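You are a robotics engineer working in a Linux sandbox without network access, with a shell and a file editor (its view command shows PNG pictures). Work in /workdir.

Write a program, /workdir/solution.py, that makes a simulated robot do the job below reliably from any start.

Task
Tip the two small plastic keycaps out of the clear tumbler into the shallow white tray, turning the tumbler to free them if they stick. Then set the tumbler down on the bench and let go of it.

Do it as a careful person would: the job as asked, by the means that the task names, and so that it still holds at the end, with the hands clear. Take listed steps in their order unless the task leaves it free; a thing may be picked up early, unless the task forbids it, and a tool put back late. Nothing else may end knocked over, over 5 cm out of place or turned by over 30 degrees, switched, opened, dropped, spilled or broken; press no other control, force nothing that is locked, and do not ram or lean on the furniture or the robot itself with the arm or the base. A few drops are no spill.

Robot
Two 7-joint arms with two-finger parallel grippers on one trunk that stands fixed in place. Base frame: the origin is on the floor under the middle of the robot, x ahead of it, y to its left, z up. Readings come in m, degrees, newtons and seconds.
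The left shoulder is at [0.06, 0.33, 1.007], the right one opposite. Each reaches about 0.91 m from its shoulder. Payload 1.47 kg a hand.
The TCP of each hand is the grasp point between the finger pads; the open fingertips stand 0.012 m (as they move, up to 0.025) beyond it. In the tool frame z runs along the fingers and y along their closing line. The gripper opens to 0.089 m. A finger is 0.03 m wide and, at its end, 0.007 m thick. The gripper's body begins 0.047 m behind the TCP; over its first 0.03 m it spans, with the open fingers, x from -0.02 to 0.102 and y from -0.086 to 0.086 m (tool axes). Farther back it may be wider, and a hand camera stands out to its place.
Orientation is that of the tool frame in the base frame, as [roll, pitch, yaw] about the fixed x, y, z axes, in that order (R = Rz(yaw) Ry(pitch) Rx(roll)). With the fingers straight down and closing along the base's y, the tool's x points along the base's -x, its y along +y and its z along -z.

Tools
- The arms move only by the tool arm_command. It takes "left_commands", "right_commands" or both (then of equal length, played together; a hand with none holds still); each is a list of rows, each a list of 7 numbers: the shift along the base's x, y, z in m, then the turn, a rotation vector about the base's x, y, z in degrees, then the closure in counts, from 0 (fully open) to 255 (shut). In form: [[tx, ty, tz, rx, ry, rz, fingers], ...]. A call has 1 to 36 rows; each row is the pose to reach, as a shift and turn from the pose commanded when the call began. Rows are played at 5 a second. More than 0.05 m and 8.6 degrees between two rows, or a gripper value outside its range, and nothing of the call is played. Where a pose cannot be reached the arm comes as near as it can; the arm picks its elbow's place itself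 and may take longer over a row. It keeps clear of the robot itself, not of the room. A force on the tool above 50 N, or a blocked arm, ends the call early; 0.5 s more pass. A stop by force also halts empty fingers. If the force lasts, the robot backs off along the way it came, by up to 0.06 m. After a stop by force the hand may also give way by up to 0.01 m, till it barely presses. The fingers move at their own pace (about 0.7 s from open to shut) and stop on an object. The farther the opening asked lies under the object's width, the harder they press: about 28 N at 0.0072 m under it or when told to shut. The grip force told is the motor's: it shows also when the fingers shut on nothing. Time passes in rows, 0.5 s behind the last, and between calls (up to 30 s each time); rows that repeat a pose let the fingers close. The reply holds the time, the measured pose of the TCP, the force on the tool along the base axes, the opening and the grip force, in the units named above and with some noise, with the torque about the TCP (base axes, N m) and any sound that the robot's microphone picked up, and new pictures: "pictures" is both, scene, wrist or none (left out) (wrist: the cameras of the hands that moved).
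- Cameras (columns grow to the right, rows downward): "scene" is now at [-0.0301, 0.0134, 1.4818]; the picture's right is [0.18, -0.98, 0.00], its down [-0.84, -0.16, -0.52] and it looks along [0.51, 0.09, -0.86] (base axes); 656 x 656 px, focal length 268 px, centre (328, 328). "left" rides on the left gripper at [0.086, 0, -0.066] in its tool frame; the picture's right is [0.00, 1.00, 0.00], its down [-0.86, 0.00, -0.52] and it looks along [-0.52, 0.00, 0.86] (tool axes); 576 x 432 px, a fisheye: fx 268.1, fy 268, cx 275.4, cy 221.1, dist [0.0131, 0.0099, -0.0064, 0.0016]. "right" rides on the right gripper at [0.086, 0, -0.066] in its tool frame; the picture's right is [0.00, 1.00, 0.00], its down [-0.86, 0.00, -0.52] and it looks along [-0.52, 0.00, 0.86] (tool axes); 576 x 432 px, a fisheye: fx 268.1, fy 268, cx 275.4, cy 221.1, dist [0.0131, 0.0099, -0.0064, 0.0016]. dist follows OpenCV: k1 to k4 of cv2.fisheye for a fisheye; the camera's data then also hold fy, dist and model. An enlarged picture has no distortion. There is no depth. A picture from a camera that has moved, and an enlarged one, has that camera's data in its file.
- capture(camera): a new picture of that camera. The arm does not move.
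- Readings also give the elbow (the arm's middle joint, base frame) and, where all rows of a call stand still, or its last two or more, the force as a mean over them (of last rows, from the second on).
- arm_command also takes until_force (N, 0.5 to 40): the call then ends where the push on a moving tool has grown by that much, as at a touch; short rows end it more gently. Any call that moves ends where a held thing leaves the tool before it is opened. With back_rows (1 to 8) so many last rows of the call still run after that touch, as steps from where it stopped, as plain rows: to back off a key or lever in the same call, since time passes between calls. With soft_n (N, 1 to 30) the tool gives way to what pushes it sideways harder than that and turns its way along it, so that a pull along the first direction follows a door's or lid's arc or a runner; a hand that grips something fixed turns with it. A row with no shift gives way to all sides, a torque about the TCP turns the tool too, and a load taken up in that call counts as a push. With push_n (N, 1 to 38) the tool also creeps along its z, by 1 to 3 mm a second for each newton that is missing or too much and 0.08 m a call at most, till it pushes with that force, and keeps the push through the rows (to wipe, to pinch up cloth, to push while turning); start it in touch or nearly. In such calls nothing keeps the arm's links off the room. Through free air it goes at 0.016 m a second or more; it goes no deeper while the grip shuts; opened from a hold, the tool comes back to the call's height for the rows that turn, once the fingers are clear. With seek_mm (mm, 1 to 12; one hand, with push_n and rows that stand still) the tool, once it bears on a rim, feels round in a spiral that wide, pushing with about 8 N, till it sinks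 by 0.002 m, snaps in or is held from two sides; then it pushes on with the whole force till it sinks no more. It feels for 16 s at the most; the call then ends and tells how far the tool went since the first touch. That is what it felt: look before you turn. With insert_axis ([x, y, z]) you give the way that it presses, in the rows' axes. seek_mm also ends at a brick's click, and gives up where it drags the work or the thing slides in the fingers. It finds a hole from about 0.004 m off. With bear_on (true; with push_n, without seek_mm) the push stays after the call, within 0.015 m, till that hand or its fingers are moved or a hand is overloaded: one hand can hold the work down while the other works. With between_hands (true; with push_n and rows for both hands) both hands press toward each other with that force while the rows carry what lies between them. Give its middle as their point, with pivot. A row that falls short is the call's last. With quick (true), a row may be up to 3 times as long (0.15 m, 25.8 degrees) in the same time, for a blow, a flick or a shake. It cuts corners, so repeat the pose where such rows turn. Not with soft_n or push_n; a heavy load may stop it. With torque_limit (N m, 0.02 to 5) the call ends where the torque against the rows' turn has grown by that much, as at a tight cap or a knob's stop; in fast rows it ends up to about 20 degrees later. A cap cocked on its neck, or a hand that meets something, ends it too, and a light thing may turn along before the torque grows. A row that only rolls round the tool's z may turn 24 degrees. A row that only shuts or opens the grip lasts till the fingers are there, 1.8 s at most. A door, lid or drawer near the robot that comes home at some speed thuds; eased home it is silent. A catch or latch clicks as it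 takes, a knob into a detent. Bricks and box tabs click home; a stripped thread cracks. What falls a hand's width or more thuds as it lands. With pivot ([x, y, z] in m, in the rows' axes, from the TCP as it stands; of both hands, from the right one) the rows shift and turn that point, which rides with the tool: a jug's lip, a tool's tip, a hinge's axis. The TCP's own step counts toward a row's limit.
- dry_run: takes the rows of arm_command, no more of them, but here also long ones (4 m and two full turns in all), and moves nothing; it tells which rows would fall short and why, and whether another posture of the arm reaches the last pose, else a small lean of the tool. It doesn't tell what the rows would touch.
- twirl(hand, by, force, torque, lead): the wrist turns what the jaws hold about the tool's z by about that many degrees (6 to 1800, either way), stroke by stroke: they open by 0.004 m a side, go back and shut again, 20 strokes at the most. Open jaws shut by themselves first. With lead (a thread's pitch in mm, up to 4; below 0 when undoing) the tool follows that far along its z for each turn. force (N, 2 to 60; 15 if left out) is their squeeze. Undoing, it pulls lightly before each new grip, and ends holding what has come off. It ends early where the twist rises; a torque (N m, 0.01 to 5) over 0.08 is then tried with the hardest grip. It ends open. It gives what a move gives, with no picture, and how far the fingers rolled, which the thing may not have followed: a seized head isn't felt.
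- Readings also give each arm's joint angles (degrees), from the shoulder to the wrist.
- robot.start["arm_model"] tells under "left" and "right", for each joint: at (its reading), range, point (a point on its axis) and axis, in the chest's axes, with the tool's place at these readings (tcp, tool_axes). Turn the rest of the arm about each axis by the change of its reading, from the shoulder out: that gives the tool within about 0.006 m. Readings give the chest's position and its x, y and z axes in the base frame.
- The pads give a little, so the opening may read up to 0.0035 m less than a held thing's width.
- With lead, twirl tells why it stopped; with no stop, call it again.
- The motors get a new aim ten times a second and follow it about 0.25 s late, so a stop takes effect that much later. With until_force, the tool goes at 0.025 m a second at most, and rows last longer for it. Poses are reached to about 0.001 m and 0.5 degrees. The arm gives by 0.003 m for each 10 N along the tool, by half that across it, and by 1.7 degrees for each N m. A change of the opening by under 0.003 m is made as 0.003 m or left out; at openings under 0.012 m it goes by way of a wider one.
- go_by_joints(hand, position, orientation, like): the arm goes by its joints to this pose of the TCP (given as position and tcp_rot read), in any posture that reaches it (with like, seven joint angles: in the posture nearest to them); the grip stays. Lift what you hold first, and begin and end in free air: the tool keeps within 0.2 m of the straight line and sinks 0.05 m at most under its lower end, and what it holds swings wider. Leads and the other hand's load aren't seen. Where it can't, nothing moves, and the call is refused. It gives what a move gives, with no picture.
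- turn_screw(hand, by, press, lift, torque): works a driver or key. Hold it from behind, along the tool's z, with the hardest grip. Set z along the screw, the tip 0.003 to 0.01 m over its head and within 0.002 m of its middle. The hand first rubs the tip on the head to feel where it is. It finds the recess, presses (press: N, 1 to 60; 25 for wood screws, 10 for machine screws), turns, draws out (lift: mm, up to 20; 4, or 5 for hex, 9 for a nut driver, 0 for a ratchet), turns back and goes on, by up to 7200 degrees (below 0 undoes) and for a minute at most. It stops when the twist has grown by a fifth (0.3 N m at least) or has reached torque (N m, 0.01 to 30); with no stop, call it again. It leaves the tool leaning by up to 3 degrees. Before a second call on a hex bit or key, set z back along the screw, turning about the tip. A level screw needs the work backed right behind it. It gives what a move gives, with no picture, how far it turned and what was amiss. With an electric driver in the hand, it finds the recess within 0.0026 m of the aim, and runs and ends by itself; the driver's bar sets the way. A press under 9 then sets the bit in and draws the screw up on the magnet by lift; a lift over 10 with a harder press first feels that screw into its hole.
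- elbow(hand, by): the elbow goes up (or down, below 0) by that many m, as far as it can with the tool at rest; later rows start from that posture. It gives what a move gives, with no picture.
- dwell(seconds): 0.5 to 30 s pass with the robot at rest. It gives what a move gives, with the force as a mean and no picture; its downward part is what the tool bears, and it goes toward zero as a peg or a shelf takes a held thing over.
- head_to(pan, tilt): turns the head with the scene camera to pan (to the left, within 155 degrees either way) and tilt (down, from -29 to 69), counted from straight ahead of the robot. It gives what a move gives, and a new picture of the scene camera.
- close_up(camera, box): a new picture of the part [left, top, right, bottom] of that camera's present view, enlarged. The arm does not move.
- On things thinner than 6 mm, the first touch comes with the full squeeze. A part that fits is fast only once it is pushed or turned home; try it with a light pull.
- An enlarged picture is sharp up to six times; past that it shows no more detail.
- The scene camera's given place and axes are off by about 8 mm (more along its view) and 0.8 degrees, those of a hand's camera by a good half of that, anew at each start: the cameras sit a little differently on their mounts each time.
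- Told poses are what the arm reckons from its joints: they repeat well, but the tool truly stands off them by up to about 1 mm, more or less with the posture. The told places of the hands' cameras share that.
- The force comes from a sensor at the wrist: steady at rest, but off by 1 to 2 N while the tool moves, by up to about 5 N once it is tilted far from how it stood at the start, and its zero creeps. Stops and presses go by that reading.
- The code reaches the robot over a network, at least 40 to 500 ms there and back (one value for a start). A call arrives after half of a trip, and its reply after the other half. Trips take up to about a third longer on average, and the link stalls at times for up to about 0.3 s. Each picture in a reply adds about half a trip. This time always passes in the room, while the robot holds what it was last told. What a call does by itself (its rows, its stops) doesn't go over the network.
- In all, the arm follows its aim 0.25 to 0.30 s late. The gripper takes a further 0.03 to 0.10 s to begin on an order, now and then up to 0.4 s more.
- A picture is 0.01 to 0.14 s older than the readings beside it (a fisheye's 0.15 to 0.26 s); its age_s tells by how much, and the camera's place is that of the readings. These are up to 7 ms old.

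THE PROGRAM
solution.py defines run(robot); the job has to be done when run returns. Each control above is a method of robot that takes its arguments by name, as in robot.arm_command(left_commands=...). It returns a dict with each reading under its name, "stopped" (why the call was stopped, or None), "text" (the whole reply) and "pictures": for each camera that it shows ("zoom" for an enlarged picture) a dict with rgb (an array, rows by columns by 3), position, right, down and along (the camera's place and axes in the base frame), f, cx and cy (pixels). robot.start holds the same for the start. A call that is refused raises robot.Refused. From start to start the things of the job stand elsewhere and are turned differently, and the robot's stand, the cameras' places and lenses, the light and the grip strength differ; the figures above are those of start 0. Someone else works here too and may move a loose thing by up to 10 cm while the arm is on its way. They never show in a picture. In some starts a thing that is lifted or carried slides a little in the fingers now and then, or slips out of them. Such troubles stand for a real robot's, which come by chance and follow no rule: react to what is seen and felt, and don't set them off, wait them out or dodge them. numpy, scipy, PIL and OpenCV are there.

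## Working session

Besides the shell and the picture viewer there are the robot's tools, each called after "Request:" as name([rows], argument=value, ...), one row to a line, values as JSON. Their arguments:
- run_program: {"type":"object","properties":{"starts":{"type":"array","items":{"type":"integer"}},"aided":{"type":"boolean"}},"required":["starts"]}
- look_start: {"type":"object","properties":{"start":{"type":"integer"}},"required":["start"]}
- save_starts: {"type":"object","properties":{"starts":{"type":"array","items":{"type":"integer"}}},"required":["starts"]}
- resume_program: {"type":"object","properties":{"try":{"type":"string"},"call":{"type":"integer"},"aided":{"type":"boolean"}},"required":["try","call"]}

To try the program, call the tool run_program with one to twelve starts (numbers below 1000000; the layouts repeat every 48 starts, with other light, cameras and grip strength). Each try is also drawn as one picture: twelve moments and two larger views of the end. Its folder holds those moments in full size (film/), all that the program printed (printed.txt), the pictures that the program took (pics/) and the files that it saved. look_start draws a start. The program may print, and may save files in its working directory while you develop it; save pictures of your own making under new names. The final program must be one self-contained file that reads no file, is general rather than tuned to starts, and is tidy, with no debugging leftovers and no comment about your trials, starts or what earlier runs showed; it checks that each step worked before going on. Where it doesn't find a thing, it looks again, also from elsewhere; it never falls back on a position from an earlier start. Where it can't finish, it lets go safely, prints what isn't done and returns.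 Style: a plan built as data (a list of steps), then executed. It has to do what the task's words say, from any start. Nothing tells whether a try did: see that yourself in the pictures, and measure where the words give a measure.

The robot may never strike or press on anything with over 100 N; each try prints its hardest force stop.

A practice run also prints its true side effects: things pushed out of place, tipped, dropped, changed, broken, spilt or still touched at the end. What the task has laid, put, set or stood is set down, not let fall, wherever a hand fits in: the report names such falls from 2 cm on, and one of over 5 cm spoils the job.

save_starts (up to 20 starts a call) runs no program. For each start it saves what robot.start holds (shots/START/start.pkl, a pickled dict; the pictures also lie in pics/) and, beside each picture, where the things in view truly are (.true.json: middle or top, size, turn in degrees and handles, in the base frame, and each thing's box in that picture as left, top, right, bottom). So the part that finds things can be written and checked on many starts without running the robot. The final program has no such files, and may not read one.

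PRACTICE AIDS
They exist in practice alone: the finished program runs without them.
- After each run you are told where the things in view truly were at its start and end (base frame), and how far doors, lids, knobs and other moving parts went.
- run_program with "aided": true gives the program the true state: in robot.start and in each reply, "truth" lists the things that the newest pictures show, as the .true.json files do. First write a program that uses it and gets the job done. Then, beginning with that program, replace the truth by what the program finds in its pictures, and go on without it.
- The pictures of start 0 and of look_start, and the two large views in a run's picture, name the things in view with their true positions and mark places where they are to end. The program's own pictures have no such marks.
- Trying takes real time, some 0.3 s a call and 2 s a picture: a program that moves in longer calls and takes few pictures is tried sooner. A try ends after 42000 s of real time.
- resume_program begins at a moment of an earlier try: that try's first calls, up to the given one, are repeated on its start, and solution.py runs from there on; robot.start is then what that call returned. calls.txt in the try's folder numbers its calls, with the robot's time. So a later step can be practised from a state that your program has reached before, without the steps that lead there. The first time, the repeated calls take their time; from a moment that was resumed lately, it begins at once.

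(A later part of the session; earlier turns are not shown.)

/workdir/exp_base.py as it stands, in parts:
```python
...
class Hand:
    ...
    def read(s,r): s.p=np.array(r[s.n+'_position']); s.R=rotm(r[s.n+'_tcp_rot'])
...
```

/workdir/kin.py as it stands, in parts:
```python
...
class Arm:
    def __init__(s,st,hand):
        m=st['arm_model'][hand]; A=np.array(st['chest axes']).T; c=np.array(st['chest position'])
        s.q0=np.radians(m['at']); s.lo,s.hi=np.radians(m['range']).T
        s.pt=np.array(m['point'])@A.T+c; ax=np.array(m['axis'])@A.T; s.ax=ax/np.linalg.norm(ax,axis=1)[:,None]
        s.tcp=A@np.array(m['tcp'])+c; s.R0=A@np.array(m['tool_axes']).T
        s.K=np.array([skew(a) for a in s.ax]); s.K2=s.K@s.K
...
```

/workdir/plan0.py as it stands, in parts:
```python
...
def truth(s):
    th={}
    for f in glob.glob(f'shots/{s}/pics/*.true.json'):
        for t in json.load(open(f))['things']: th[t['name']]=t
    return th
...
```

View /workdir/view/a.png

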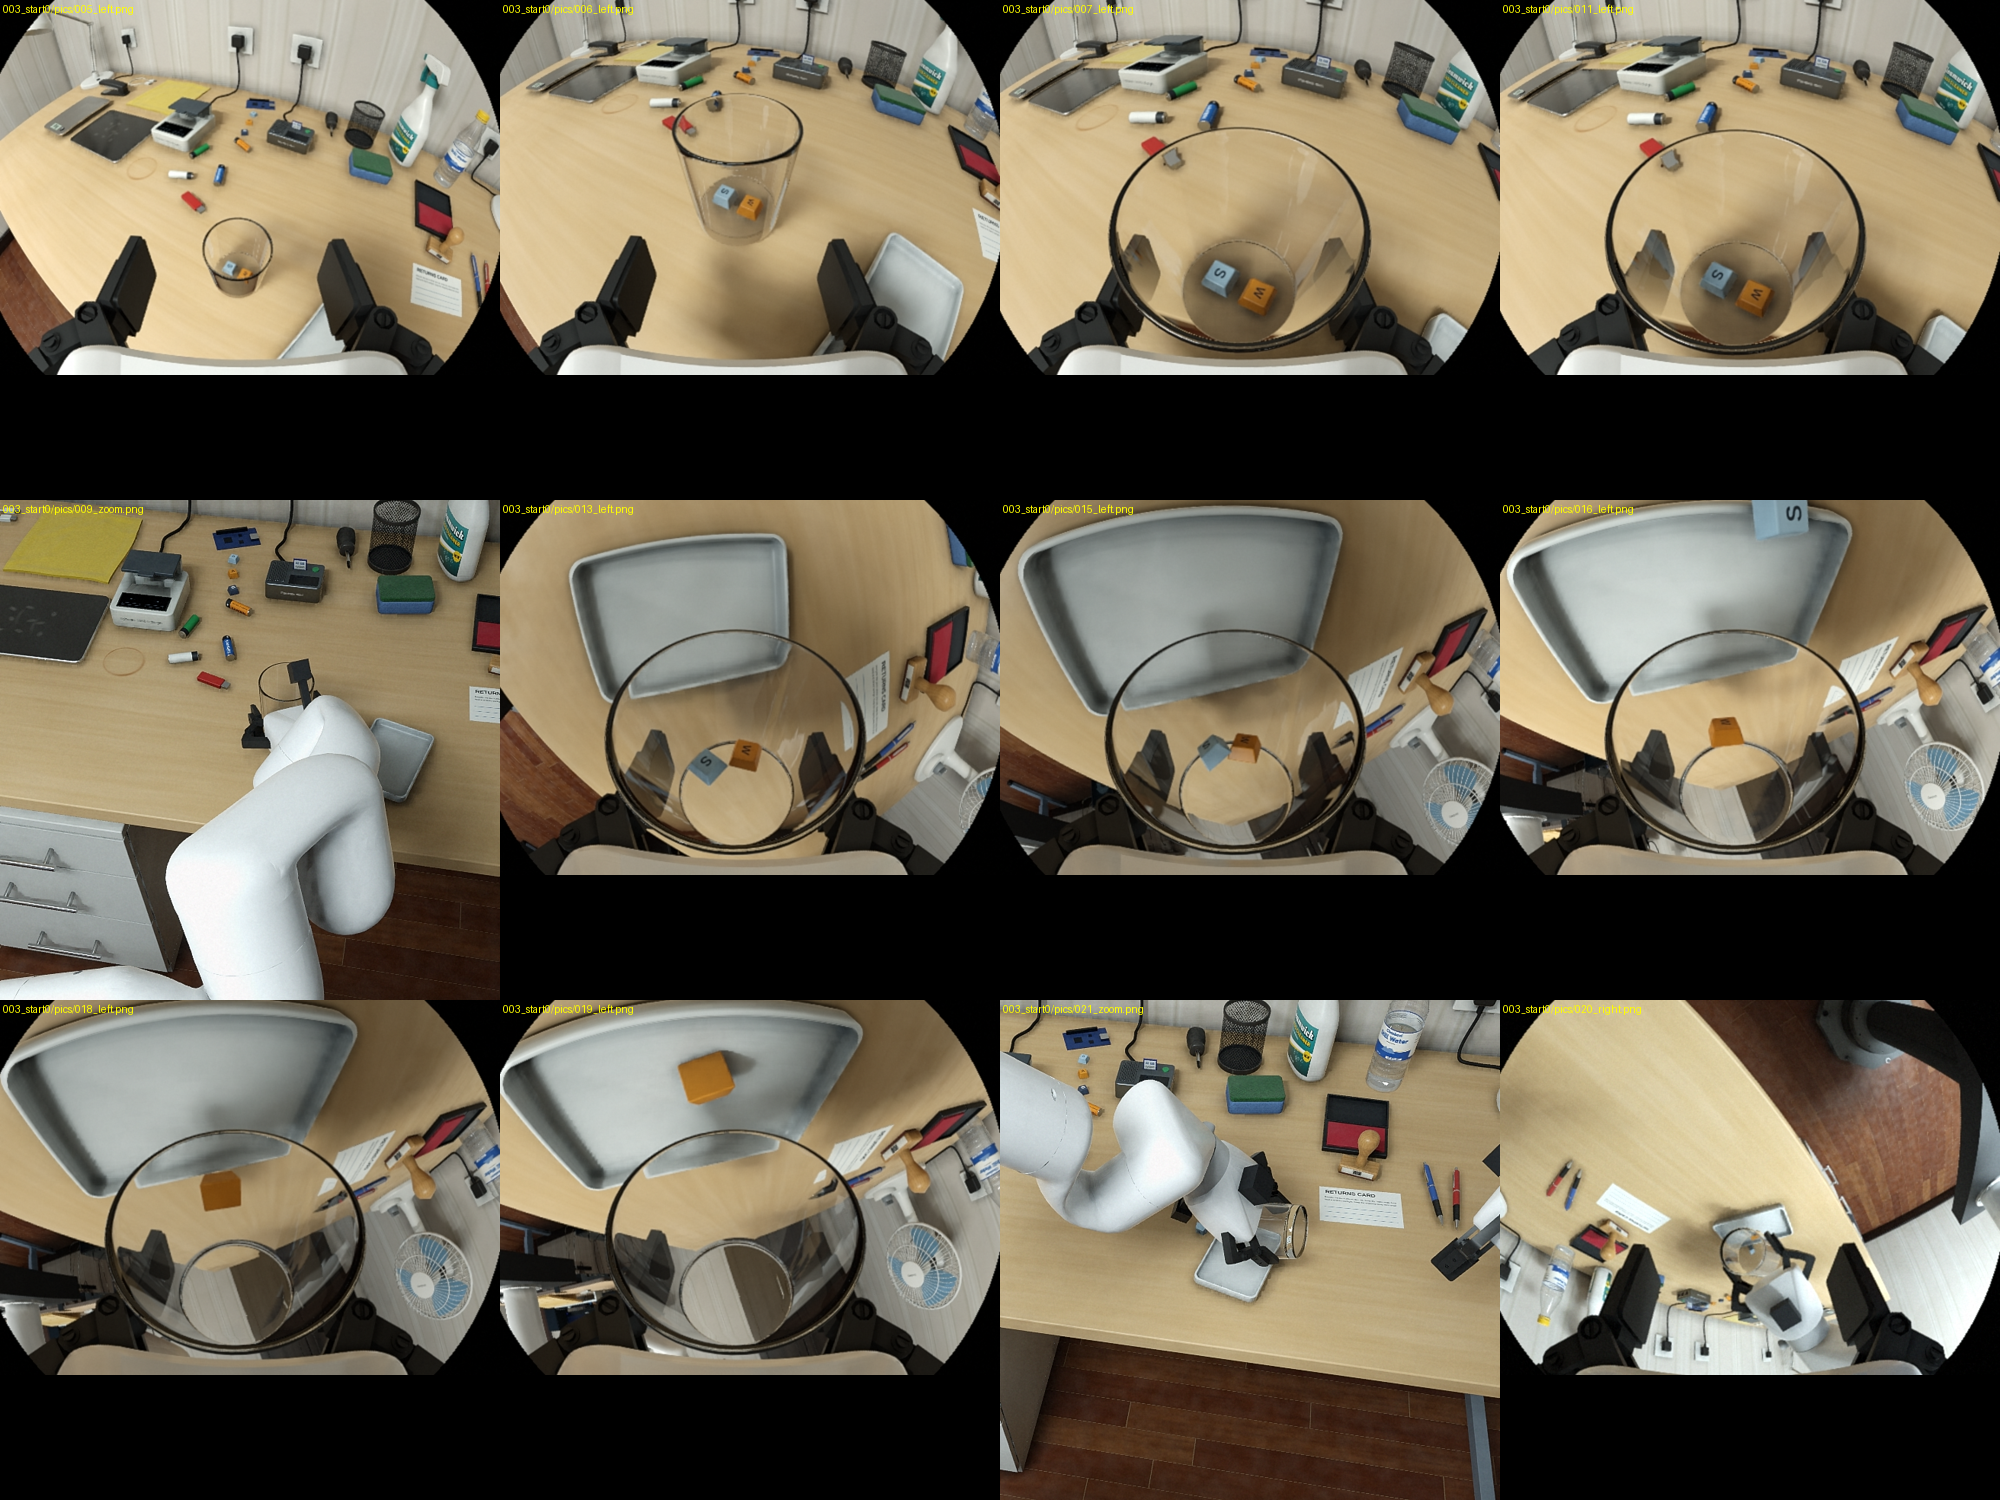

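```bash
mkdir -p /workdir/src; cd /workdir/src; cat > a_geom.py <<'E'
"""Tip two keycaps out of a clear tumbler into a shallow tray, then set the tumbler down."""
from collections import namedtuple

import cv2
import numpy as np
from scipy import ndimage
from scipy.optimize import least_squares
from scipy.spatial.transform import Rotation

# Sizes of the things (m).
BENCH = 0.74                      # nominal height of the bench; measured anew by the hand's camera
CUP_HEIGHT, CUP_TOP, CUP_FOOT = 0.092, 0.039, 0.0345
TRAY_HALF, TRAY_CORNER = np.array([0.0675, 0.0475]), 0.010
TRAY_HEIGHT, TRAY_FLOOR, TRAY_WALL = 0.014, 0.004, 0.003

# The grip: from the side, fingers pointing a little down, camera above the rim.
GRIP_PITCH, GRIP_HEIGHT, GRIP_SHORT = 18.0, 0.038, 0.004
OPEN, SHUT = 0, 255

# Tilts of the tumbler (degrees): last look, lowest before anything slides, usual end, utmost.
TILT_READY, TILT_BRINK, TILT_LOW, TILT_POUR, TILT_MOST = 60.0, 84.0, 92.0, 114.0, 140.0

UP = np.array([0.0, 0.0, 1.0])
SIDE = {"left": 1.0, "right": -1.0}

# Outline of the hand and wrist in the tool frame: x, y, z and the radius round that point.
HAND_SHAPE = np.array(
    [[i * x, j * y, z, r] for i in (-1, 1) for j in (-1, 1) for x, y, z, r in (
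        (0.015, 0.044, 0.018, 0.0), (0.015, 0.048, 0.003, 0.0), (0.016, 0.052, -0.012, 0.0),
        (0.016, 0.058, -0.027, 0.0), (0.016, 0.071, -0.042, 0.0), (0.012, 0.082, -0.055, 0.002),
        (0.012, 0.082, -0.075, 0.002), (0.0, 0.018, -0.11, 0.04))]
    + [[x, j * 0.018, z, 0.003] for j in (-1, 1) for x in (0.072, 0.102) for z in (-0.05, -0.085)]
    + [[0.0, 0.0, z, 0.047] for z in (-0.16, -0.205, -0.25)])


class Trouble(Exception):
    """A step did not have the effect that it should have had."""


# ---------------------------------------------------------------- geometry

def turn(axis, degrees):
    """Rotation matrix, or a stack of them, about a base axis."""
    vector = np.multiply.outer(np.radians(degrees), np.eye(3)["xyz".index(axis)])
    return Rotation.from_rotvec(vector).as_matrix()


def apply(rot, vector):
    return np.einsum("...ij,...j->...i", rot, vector)


def transposed(rot):
    return np.swapaxes(rot, -1, -2)


def bearing(vector):
    return np.degrees(np.arctan2(vector[..., 1], vector[..., 0]))


def level(degrees):
    """Horizontal unit vector with this bearing."""
    return turn("z", degrees)[..., 0]


class Pose(namedtuple("Pose", "p R")):
    """A place and its axes; both may be stacks."""

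    def __matmul__(self, other):
        return Pose(self.p + apply(self.R, other.p), self.R @ other.R)

    def inverse(self):
        return Pose(-apply(transposed(self.R), self.p), transposed(self.R))

    def shifted(self, by):
        return Pose(self.p + by, self.R)

    def pick(self, index):
        return Pose(self.p[index], self.R[index])

    def place(self, points):
        return self.p[..., None, :] + points @ transposed(self.R)

    def toward(self, other, part):
        swing = Rotation.from_matrix(other.R @ transposed(self.R)).as_rotvec()
        return Pose(self.p + (other.p - self.p) * part, Rotation.from_rotvec(swing * part).as_matrix() @ self.R)

    def gap(self, other):
        """Distance (m) and angle (degrees) to another pose."""
        angle = Rotation.from_matrix(other.R @ transposed(self.R)).magnitude()
        return np.linalg.norm(other.p - self.p, axis=-1), np.degrees(angle)

    def tilt(self):
        return np.degrees(np.arccos(np.clip(self.R[..., 2, 2], -1, 1)))


def between(start, end, count):
    return [start.toward(end, k / count) for k in range(1, count + 1)]


# The tool in the tumbler's frame, whose origin is the middle of its foot and whose z is its axis.
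GRIP = Pose(np.array([-GRIP_SHORT, 0.0, GRIP_HEIGHT]), turn("y", GRIP_PITCH - 90) @ turn("x", 180))
CUP_SHAPE = np.array([(CUP_FOOT + (CUP_TOP - CUP_FOOT) * h) * level(a) + CUP_HEIGHT * h * UP
                      for h in np.linspace(0, 1, 11) for a in range(0, 360, 15)])


def tray_distance(tray, points):
    """How far the points lie outside the tray's outline, seen from above (below 0: inside)."""
    over = np.abs((points - tray.p) @ tray.R)[..., :2] - (TRAY_HALF - TRAY_CORNER)
    return np.linalg.norm(np.maximum(over, 0), axis=-1) + np.minimum(over.max(-1), 0) - TRAY_CORNER


def ground_height(tray, points):
    """Height of the bench, the tray's floor or its wall under the points."""
    distance = tray_distance(tray, points)
    wall = TRAY_HEIGHT - np.maximum(np.abs(distance + TRAY_WALL / 2) - 0.006, 0)
    return tray.p[2] + np.maximum(wall, np.where(distance < 0, TRAY_FLOOR, 0.0))

E
cat > c_plan.py <<'E'

# ---------------------------------------------------------------- planning

class ArmModel:
    """Kinematics of one arm, for many postures at once."""

    def __init__(self, start, side):
        model = start["arm_model"][side]
        chest = Pose(np.array(start["chest position"]), np.array(start["chest axes"]).T)
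        self.at = np.radians(model["at"])
        self.low, self.high = np.radians(model["range"]).T
        self.points = chest.place(np.array(model["point"]))
        axes = np.array(model["axis"]) @ chest.R.T
        self.axes = axes / np.linalg.norm(axes, axis=1, keepdims=True)
        self.cross = np.array([np.cross(np.eye(3), axis) for axis in self.axes])
        self.tool = chest @ Pose(np.array(model["tcp"]), np.array(model["tool_axes"]).T)
        self.shoulder = self.points[0]
        self.span = np.linalg.norm(self.points[3] - self.points[0]) + np.linalg.norm(self.points[4] - self.points[3])

    def forward(self, joints):
        """The tool's pose, and a point and the direction of each joint's axis."""
        change = (joints - self.at)[:, :, None, None]
        turns = np.eye(3) + np.sin(change) * self.cross + (1 - np.cos(change)) * (self.cross @ self.cross)
        rot, shift = np.tile(np.eye(3), (len(joints), 1, 1)), 0.0
        points, axes = np.empty((2, len(joints), 7, 3))
        for j in range(7):
            points[:, j], axes[:, j] = rot @ self.points[j] + shift, rot @ self.axes[j]
            rot = rot @ turns[:, j]
            shift = points[:, j] - rot @ self.points[j]
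        return Pose(rot @ self.tool.p + shift, rot @ self.tool.R), points, axes

    def solve(self, joints, goal, rounds=4):
        """The nearest joints that reach the goal, and what is left of the error."""
        for _ in range(rounds):
            tool, points, axes = self.forward(joints)
            twist = Rotation.from_matrix(goal.R @ transposed(tool.R)).as_rotvec()
            error = np.concatenate([goal.p - tool.p, 0.3 * twist], axis=1)
            rates = np.concatenate([np.cross(axes, tool.p[:, None] - points), 0.3 * axes], axis=2)
            step = (rates @ np.linalg.solve(transposed(rates) @ rates + 1e-4 * np.eye(6), error[..., None]))[..., 0]
            step /= np.maximum(1, np.abs(step).max(1, keepdims=True) / 0.4)
            joints = np.clip(joints + step, self.low, self.high)
        return joints, np.linalg.norm(error, axis=1)

    def strain(self, joints, bench):
        """0 for an easy posture, growing as it nears a limit, the trunk or the bench; inf if barred."""
        _, points, axes = self.forward(joints)
        elbow, wrist = points[:, 3], points[:, 4]
        margins = np.array([
            (np.minimum(joints - self.low, self.high - joints).min(1) - 0.08) / 0.35,
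            (np.radians(125) - joints[:, 5]) / 0.35,
            (self.span - np.linalg.norm(wrist - self.shoulder, axis=1) - 0.002) / 0.025,
            (wrist[:, 2] - 0.065 - 0.04 * np.abs(axes[:, 5, 2]) - bench) / 0.035,
            (elbow[:, 2] - 0.15 - bench) / 0.08,
            (np.linalg.norm(elbow[:, :2], axis=1) - 0.13) / 0.05]).min(0)
        return np.where(margins > 0, np.maximum(1 - margins, 0) ** 2, np.inf)

    def follow(self, joints, path, bench):
        """Joints at the end of the path, and the cost of following it."""
        worst, travel = np.zeros((2, len(joints)))
        joints = joints.copy()
        for pose in path:
            live = np.flatnonzero(np.isfinite(worst))
            if not len(live):
                break
            goal = Pose(np.broadcast_to(pose.p, (len(joints), 3))[live], np.broadcast_to(pose.R, (len(joints), 3, 3))[live])
            moved, error = self.solve(joints[live], goal)
            travel[live] += np.linalg.norm(moved - joints[live], axis=1)
            worst[live] = np.maximum(worst[live], np.where(error < 0.001, self.strain(moved, bench), np.inf))
            joints[live] = moved
        return joints, worst + 0.04 * travel


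# Where the rim's lowest point is held (tray frame), where the mouth points (from the tray's x)
# and how far the hand is turned about the tumbler's axis (0: on top of it).
Pour = namedtuple("Pour", "spot heading spin")


def pour_pose(tray, pour, tilt, held, above=0.0):
    """Tool pose that holds the tumbler at this tilt, as low over the tray as hand and tumbler fit."""
    axes = tray.R @ turn("z", pour.heading) @ turn("y", tilt) @ turn("z", pour.spin)
    lip = CUP_TOP * level(-pour.spin) + CUP_HEIGHT * UP
    cup = Pose(tray.p + apply(tray.R, pour.spot) - apply(axes, lip), axes)
    tool = cup @ held
    glass, hand = cup.place(CUP_SHAPE), tool.place(HAND_SHAPE[:, :3])
    rise = np.maximum((ground_height(tray, glass) + 0.0025 - glass[..., 2]).max(-1),
                      (ground_height(tray, hand) + 0.004 + HAND_SHAPE[:, 3] - hand[..., 2]).max(-1))
    return tool.shifted(np.multiply.outer(rise + above, UP))


def lip_of(tool, held):
    """The lowest point of the rim."""
    cup = tool @ held.inverse()
    axis = cup.R[..., 2]
    down = axis * axis[..., 2:] - UP
    return cup.p + CUP_HEIGHT * axis + CUP_TOP * down / np.maximum(np.linalg.norm(down, axis=-1, keepdims=True), 1e-6)


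def pour_options(tray, held):
    """Ways to pour, each with its risk that a keycap hops out: a high drop or little room ahead."""
    grid = np.array([(x, y, heading, spin) for x in np.linspace(-0.04, 0.04, 7) for y in (-0.018, 0.0, 0.018)
                     for heading in range(0, 360, 15) for spin in (-60, -45, -30, -15, 0, 15, 30, 45, 60)])
    spot = np.c_[grid[:, :2], np.zeros(len(grid))]
    room = []
    for fan, weight in ((0, 1.0), (-25, 1.15), (25, 1.15), (-70, 1.9), (70, 1.9), (180, 2.6)):
        way = level(grid[:, 2] + fan)[:, :2]
        ahead = ((TRAY_HALF - TRAY_WALL) - np.sign(way) * spot[:, :2]) / np.maximum(np.abs(way), 1e-6)
        room.append(weight * ahead.min(1))
    room = np.min(room, axis=0)
    keep = room > 0.045
    pours = Pour(spot[keep], grid[keep, 2], grid[keep, 3])
    drop = lip_of(pour_pose(tray, pours, TILT_LOW, held), held)[:, 2] - tray.p[2] - TRAY_FLOOR
    return pours, 5 * (drop + 0.005) / room[keep]


def carry_path(arm, start, ready, held):
    """Swing the upright tumbler over to the tray, then lean it to the pose of the last look."""
    swing = bearing(ready.p - arm.shoulder) - bearing(start.p - arm.shoulder)
    over = Pose(ready.p * (1 - UP) + start.p * UP, turn("z", swing) @ start.R)
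    return between(start, over, 4) + between(over, ready, 6)


def best_pour(arm, joints, starts, costs, options, tray, held, clutter, most):
    """The cheapest pair of a lifted start and a pour: (cost, index of the start, pour)."""
    pours, risk = options
    low = pour_pose(tray, pours, TILT_LOW, held)
    wrist = np.linalg.norm(low.p - 0.247 * low.R[:, :, 2] - arm.shoulder, axis=1)
    risk = risk + clutter.cost([low], held)
    promise = risk + 25 * np.maximum(wrist - arm.span + 0.02, 0)
    order = np.argsort(np.where(wrist < arm.span + 0.072, promise, np.inf))
    _, first = np.unique(np.c_[pours.heading, pours.spin][order], axis=0, return_index=True)
    chosen = order[np.sort(first)][:most]
    pours = Pour(*(field[chosen] for field in pours))
    tipping = [pour_pose(tray, pours, TILT_READY, held, READY_ABOVE)]
    tipping += [pour_pose(tray, pours, tilt, held) for tilt in np.linspace(TILT_READY + 14, TILT_POUR, 5)]
    i, k = (index.ravel() for index in np.indices((len(joints), len(chosen))))
    path = carry_path(arm, starts.pick(i), tipping[0].pick(k), held) + [pose.pick(k) for pose in tipping[1:]]
    total = arm.follow(joints[i], path, tray.p[2])[1] + costs[i] + risk[chosen][k]
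    live = np.flatnonzero(np.isfinite(total))
    total[live] += clutter.cost([pose.pick(live) for pose in path[1:10:2]], held)
    best = np.argmin(total)
    return total[best], i[best], Pour(*(field[k[best]] for field in pours))


READY_ABOVE, CARRY_HEIGHT = 0.025, 0.024


def approach_poses(cup, yaw):
    """Tool poses for the grip, just short of it, and high above that."""
    grip = Pose(cup, turn("z", yaw)) @ GRIP
    near = grip.shifted(0.02 * UP - 0.075 * level(yaw))
    return grip, near, near.shifted(0.18 * UP - 0.02 * level(yaw))


Choice = namedtuple("Choice", "cost side yaw joints pour")


def choose_grip(arms, cup, tray, clutter):
    """The hand, side of approach and posture from which the best pour can be reached."""
    options, choices = pour_options(tray, GRIP), []
    for side, arm in arms.items():
        random = np.random.default_rng(0)
        yaw = np.repeat(bearing(cup - arm.shoulder) + np.arange(-45, 46, 15), 60)
        seeds = random.uniform(arm.low, arm.high, (len(yaw), 7))
        seeds[:, :4] = np.radians([30, 65, -20, 90]) + random.normal(0, 0.5, (len(yaw), 4))
        grip, near, high = approach_poses(cup, yaw)
        joints, _ = arm.solve(seeds, grip, 30)
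        above, cost = arm.follow(joints, [grip] + between(grip, near, 2) + between(near, high, 3), cup[2])
        cost += clutter.cost([grip, near], GRIP)
        order = np.argsort(cost)[:np.isfinite(cost).sum()]
        _, first = np.unique(np.c_[yaw, np.round(joints[:, [2, 4, 6]] / 0.8)][order], axis=0, return_index=True)
        keep = order[np.sort(first)][:40]
        if len(keep):
            lifted = grip.pick(keep).shifted(CARRY_HEIGHT * UP)
            total, i, pour = best_pour(arm, joints[keep], lifted, cost[keep], options, tray, GRIP, clutter, 70)
            choices.append(Choice(total, side, yaw[keep[i]], above[keep[i]], pour))
    return sorted((choice for choice in choices if np.isfinite(choice.cost)), key=lambda choice: choice.cost)

E
cat > ../t2.py <<'E'
exec(open('src/a_geom.py').read()); exec(open('src/c_plan.py').read())
import pickle,time,sys
from plan0 import truth
np.set_printoptions(precision=3,suppress=True,linewidth=170)
class NoClutter:
    def cost(s,poses,held): return 0.0
for s in range(20):
    st=pickle.load(open(f'shots/{s}/start.pkl','rb')); th=truth(s)
    cup=np.array(th['tumbler']['centre']); cup[2]=0.74; tp=np.array(th['weighing tray']['centre']); tp[2]=.74
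    tray=Pose(tp,turn('z',th['weighing tray']['yaw']))
    t=time.time(); ch=choose_grip({k:ArmModel(st,k) for k in SIDE},cup,tray,NoClutter())
    for c in ch[:1]:
        lip=lip_of(pour_pose(tray,c.pour,TILT_LOW,GRIP),GRIP)
        print(s,c.side,'cost %.2f yaw %.0f'%(c.cost,c.yaw),np.degrees(c.joints).round(),c.pour.spot[:2],c.pour.heading,c.pour.spin,'drop %.1f'%((lip[2]-.744)*1e3),[round(x.cost,2) for x in ch[1:]],'%.1fs'%(time.time()-t))
    if not ch: print(s,'none')
E
cd ..; python3 t2.py
```

```text
0 right cost 1.00 yaw -10 [  13.   54.   64.   91. -122.   90.  113.] [0.013 0.   ] 165.0 15.0 drop 7.9 [np.float64(1.1)] 1.3s
1 right cost 0.98 yaw -13 [   6.   52.   68.   98. -122.   93.  115.] [-0.013  0.   ] 15.0 -15.0 drop 7.9 [np.float64(1.05)] 1.2s
2 left cost 1.29 yaw 17 [  18.   13.   11.  120. -110.   48.  132.] [-0.04  -0.018] 45.0 -45.0 drop 9.7 [np.float64(1.36)] 1.0s
3 right cost 0.97 yaw -13 [   6.   52.   68.   98. -122.   93.  115.] [-0.013  0.   ] 345.0 0.0 drop 7.9 [np.float64(1.32)] 1.1s
4 right cost 1.01 yaw -7 [  21.   56.   60.   82. -122.   87.  110.] [0.013 0.   ] 195.0 15.0 drop 7.9 [np.float64(1.05)] 1.2s
5 left cost 1.03 yaw 27 [   1.   24.   48.  115. -100.   78.  127.] [0.027 0.018] 210.0 -30.0 drop 8.9 [np.float64(1.14)] 1.2s
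6 right cost 0.99 yaw -10 [ 36.  38.  26.  89. -99.  70. 119.] [0.013 0.   ] 195.0 15.0 drop 7.9 [np.float64(1.08)] 1.1s
7 left cost 1.23 yaw -67 [   4.   20.   -6.  111.   91.   64. -127.] [-0.04   0.018] 300.0 45.0 drop 10.2 [np.float64(1.57)] 0.9s
8 left cost 1.10 yaw -59 [ -77.   52.   83.  122.   41.   23. -109.] [0.013 0.018] 210.0 30.0 drop 8.9 [np.float64(1.11)] 1.1s
9 right cost 1.02 yaw -15 [  10.   56.   63.   86. -123.   89.  111.] [0.013 0.   ] 165.0 15.0 drop 7.9 [np.float64(1.08)] 1.1s
10 right cost 1.08 yaw 63 [  43.   35.  -29.   94.  113.   52. -119.] [ 0.027 -0.018] 150.0 -30.0 drop 8.9 [np.float64(1.1)] 1.1s
11 right cost 1.21 yaw 0 [ 67.  31. -31.  99. -97.  30. 129.] [-0.013  0.   ] 15.0 45.0 drop 10.0 [] 0.8s
12 right cost 1.23 yaw 5 [  32.   26.   19.  104. -110.   48.  126.] [ 0.04  -0.018] 120.0 45.0 drop 10.2 [np.float64(1.51)] 0.9s
13 right cost 1.16 yaw 80 [  34.   37.  -25.   89.   99.   70. -119.] [0.04  0.018] 225.0 -45.0 drop 9.7 [np.float64(1.17)] 1.1s
14 right cost 0.98 yaw -13 [ 37.  32.  20.  96. -96.  68. 122.] [-0.013  0.   ] 15.0 15.0 drop 7.9 [np.float64(1.16)] 1.1s
15 right cost 2.18 yaw -1 [  29.   17.   15.  116. -110.   48.  131.] [-0.04  -0.018] 15.0 60.0 drop 11.4 [] 0.8s
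16 right cost 1.00 yaw -10 [  13.   54.   64.   91. -122.   90.  112.] [0.013 0.   ] 165.0 0.0 drop 7.9 [np.float64(1.09)] 1.0s
17 right cost 1.01 yaw -7 [  21.   56.   60.   82. -122.   87.  110.] [-0.013  0.   ] 345.0 0.0 drop 7.9 [np.float64(1.1)] 1.1s
18 left cost 0.95 yaw 31 [ -2.  21.  46. 117. -98.  76. 129.] [-0.027  0.   ] 0.0 -15.0 drop 9.4 [np.float64(1.11)] 1.1s
19 right cost 1.03 yaw -15 [ 34.  40.  22.  85. -98.  68. 117.] [-0.027  0.   ] 0.0 30.0 drop 10.8 [np.float64(1.09)] 1.2s
```

```bash
cd /workdir/src; cat > d_hand.py <<'E'

# ---------------------------------------------------------------- moving

class Hand:
    """One arm: keeps its newest readings and plays paths of tool poses."""

    def __init__(self, robot, side):
        self.robot, self.side, self.fingers = robot, side, OPEN
        self.model = ArmModel(robot.start, side)
        self.read(robot.start)

    def read(self, reply):
        name = self.side + "_"
        self.pose = Pose(np.array(reply[name + "position"], float),
                         Rotation.from_euler("xyz", reply[name + "tcp_rot"], degrees=True).as_matrix())
        self.joints = np.radians([reply[name + "joint angles"]])
        self.width = reply[name + "gripper_width"]
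        self.force = np.array(reply.get(name + "mean force", reply[name + "contact_force"]), float)
        self.stopped = reply["stopped"]

    def rows(self, path, step, degrees):
        """Rows for arm_command that pass along the path in even steps no longer than those given."""
        path = [self.pose] + list(path)
        gaps = np.array([a.gap(b) for a, b in zip(path, path[1:])]) / (step, degrees)
        ends = np.r_[0, np.cumsum(gaps.max(1) + 1e-6)]
        marks = np.linspace(0, ends[-1], int(ends[-1]) + 2)[1:]
        parts = np.interp(marks, ends, np.arange(len(path))).clip(0, len(path) - 1 - 1e-9)
        return [path[int(part)].toward(path[int(part) + 1], part % 1) for part in parts]

    def command(self, poses, base):
        return [[*map(float, pose.p - base.p),
                 *map(float, Rotation.from_matrix(pose.R @ base.R.T).as_rotvec(degrees=True)), self.fingers]
                for pose in poses]

    def move(self, path, step=0.025, degrees=5.0, settle=1, **options):
        """Follow the path. True if the tool got to its end."""
        poses = self.rows(path, step, degrees)
        poses += poses[-1:] * settle
        for first in range(0, len(poses), 36):
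            rows = self.command(poses[first:first + 36], self.pose)
            self.read(self.robot.arm_command(**{self.side + "_commands": rows}, pictures="none", **options))
            if self.stopped:
                return False
        distance, angle = self.pose.gap(poses[-1])
        return distance < 0.004 and angle < 2.0

    def set_fingers(self, closure):
        self.fingers = closure
        rows = [[0, 0, 0, 0, 0, 0, closure]] * 3
        self.read(self.robot.arm_command(**{self.side + "_commands": rows}, pictures="none"))

    def go_by_joints(self, pose, joints):
        orientation = Rotation.from_matrix(pose.R).as_euler("xyz", degrees=True)
        self.read(self.robot.go_by_joints(hand=self.side, position=pose.p.tolist(), orientation=orientation.tolist(),
                                          like=np.degrees(joints).tolist()))
        return not self.stopped

E
cat > ../exp2.py <<'E'
import pickle
np.set_printoptions(precision=4,suppress=True,linewidth=170)
class NoClutter:
    def cost(s,poses,held): return 0.0
def run(robot):
    log=[]; T={}
    def snap(tag,r,hand=None):
        for t in r.get('truth',[]): T[t['name']]=t
        pic=list(r['pictures'].values())[0]
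        log.append(dict(tag=tag,pic=pic,truth=r.get('truth',[]),side=hand and hand.side,pose=hand and tuple(hand.pose),width=hand and hand.width))
        pickle.dump(log,open('log.pkl','wb'))
        return r
    def things():
        cup=np.array(T['tumbler']['centre']); cup[2]=.74; tp=np.array(T['weighing tray']['centre']); tp[2]=.74
        return cup,Pose(tp,turn('z',T['weighing tray']['yaw']))
    def look(tag):
        r=snap(tag,robot.capture(camera=h.side),h); cup,tray=things()
        caps=[((np.array(t['centre'])-tray.p)@tray.R*1000).round().tolist() for t in r['truth'] if 'keycap' in t['name'] and t['centre'][0]<0.97]
        print(tag,'w',h.width,'F',h.force,h.stopped,'cup',T['tumbler']['centre'],T['tumbler']['tilt'],'tray',tray.p[:2],'caps',caps)
        return caps
    hands={s:Hand(robot,s) for s in SIDE}
    for s,h in hands.items():
        sh=h.model.shoulder; sw=SIDE[s]*50-bearing(h.pose.p-sh)
        h.move([Pose(sh+turn('z',sw*k)@(h.pose.p-sh),turn('z',sw*k)@h.pose.R) for k in np.linspace(0,1,6)],0.045,8,0)
    r=snap('scene',robot.head_to(pan=0,tilt=45)); pic=r['pictures']['scene']; w=int(pic['f']*0.5)
    snap('zoom',robot.close_up(camera='scene',box=[328-w,328-w,328+w,328+w]))
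    cup,tray=things()
    c=choose_grip({s:h.model for s,h in hands.items()},cup,tray,NoClutter())[0]; h=hands[c.side]; print(c)
    grip,near,high=approach_poses(cup,c.yaw)
    h.go_by_joints(high,c.joints); look('high')
    grip,near,high=approach_poses(things()[0],c.yaw)
    h.move([near]); look('near')
    if np.linalg.norm(things()[0]-cup)>0.003:
        print('MOVED'); cup=things()[0]; grip,near,high=approach_poses(cup,c.yaw); h.move([near.shifted(-0.03*level(c.yaw)),near]); look('near')
    h.move([grip],0.015); look('at')
    h.set_fingers(SHUT); look('shut')
    up=grip.shifted(CARRY_HEIGHT*UP); h.move([up],0.01,settle=3); look('lifted')
    pour=c.pour
    for k in range(2):
        tray=things()[1]
        _,_,pour=best_pour(h.model,h.joints,Pose(h.pose.p[None],h.pose.R[None]),np.zeros(1),pour_options(tray,GRIP),tray,GRIP,NoClutter(),200)
        path=carry_path(h.model,h.pose,pour_pose(tray,pour,TILT_READY,GRIP,READY_ABOVE),GRIP)
        if k==0: h.move(path[:4]); look('over'); home=path[:4]
    print(pour)
    h.move(path); look('ready')
    tray=things()[1]
    h.move([pour_pose(tray,pour,t,GRIP,0.008) for t in (72,TILT_BRINK)],0.01,3); look('brink')
    low=lip_of(pour_pose(tray,pour,TILT_LOW,GRIP),GRIP)[2]
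    def at(t):
        p=pour_pose(tray,pour,t,GRIP); return p.shifted(UP*max(0,low-lip_of(p,GRIP)[2]))
    h.move([at(t) for t in (87,90)],0.002,0.6); caps=look(90)
    for t in range(93,131,3):
        h.move([at(t)],0.002,0.2); caps=look(t)
        if len(caps)==2 and all(c[2]<13 for c in caps): break
    h.move([h.pose.shifted(0.02*UP)],0.006); look('raised')
    h.move([pour_pose(tray,pour,TILT_READY,GRIP,READY_ABOVE)]); caps=look('check')
    h.move(path[::-1]+home[::-1]+[up]); look('back')
    h.move([grip.shifted(-0.005*UP)],0.003,until_force=4); look('down')
    h.set_fingers(OPEN); h.move([near],0.015); look('away')
    print('RESULT',caps,pour)
E
cd ..; cat src/a_geom.py src/c_plan.py src/d_hand.py exp2.py > solution.py
```

```text
(no output)
```

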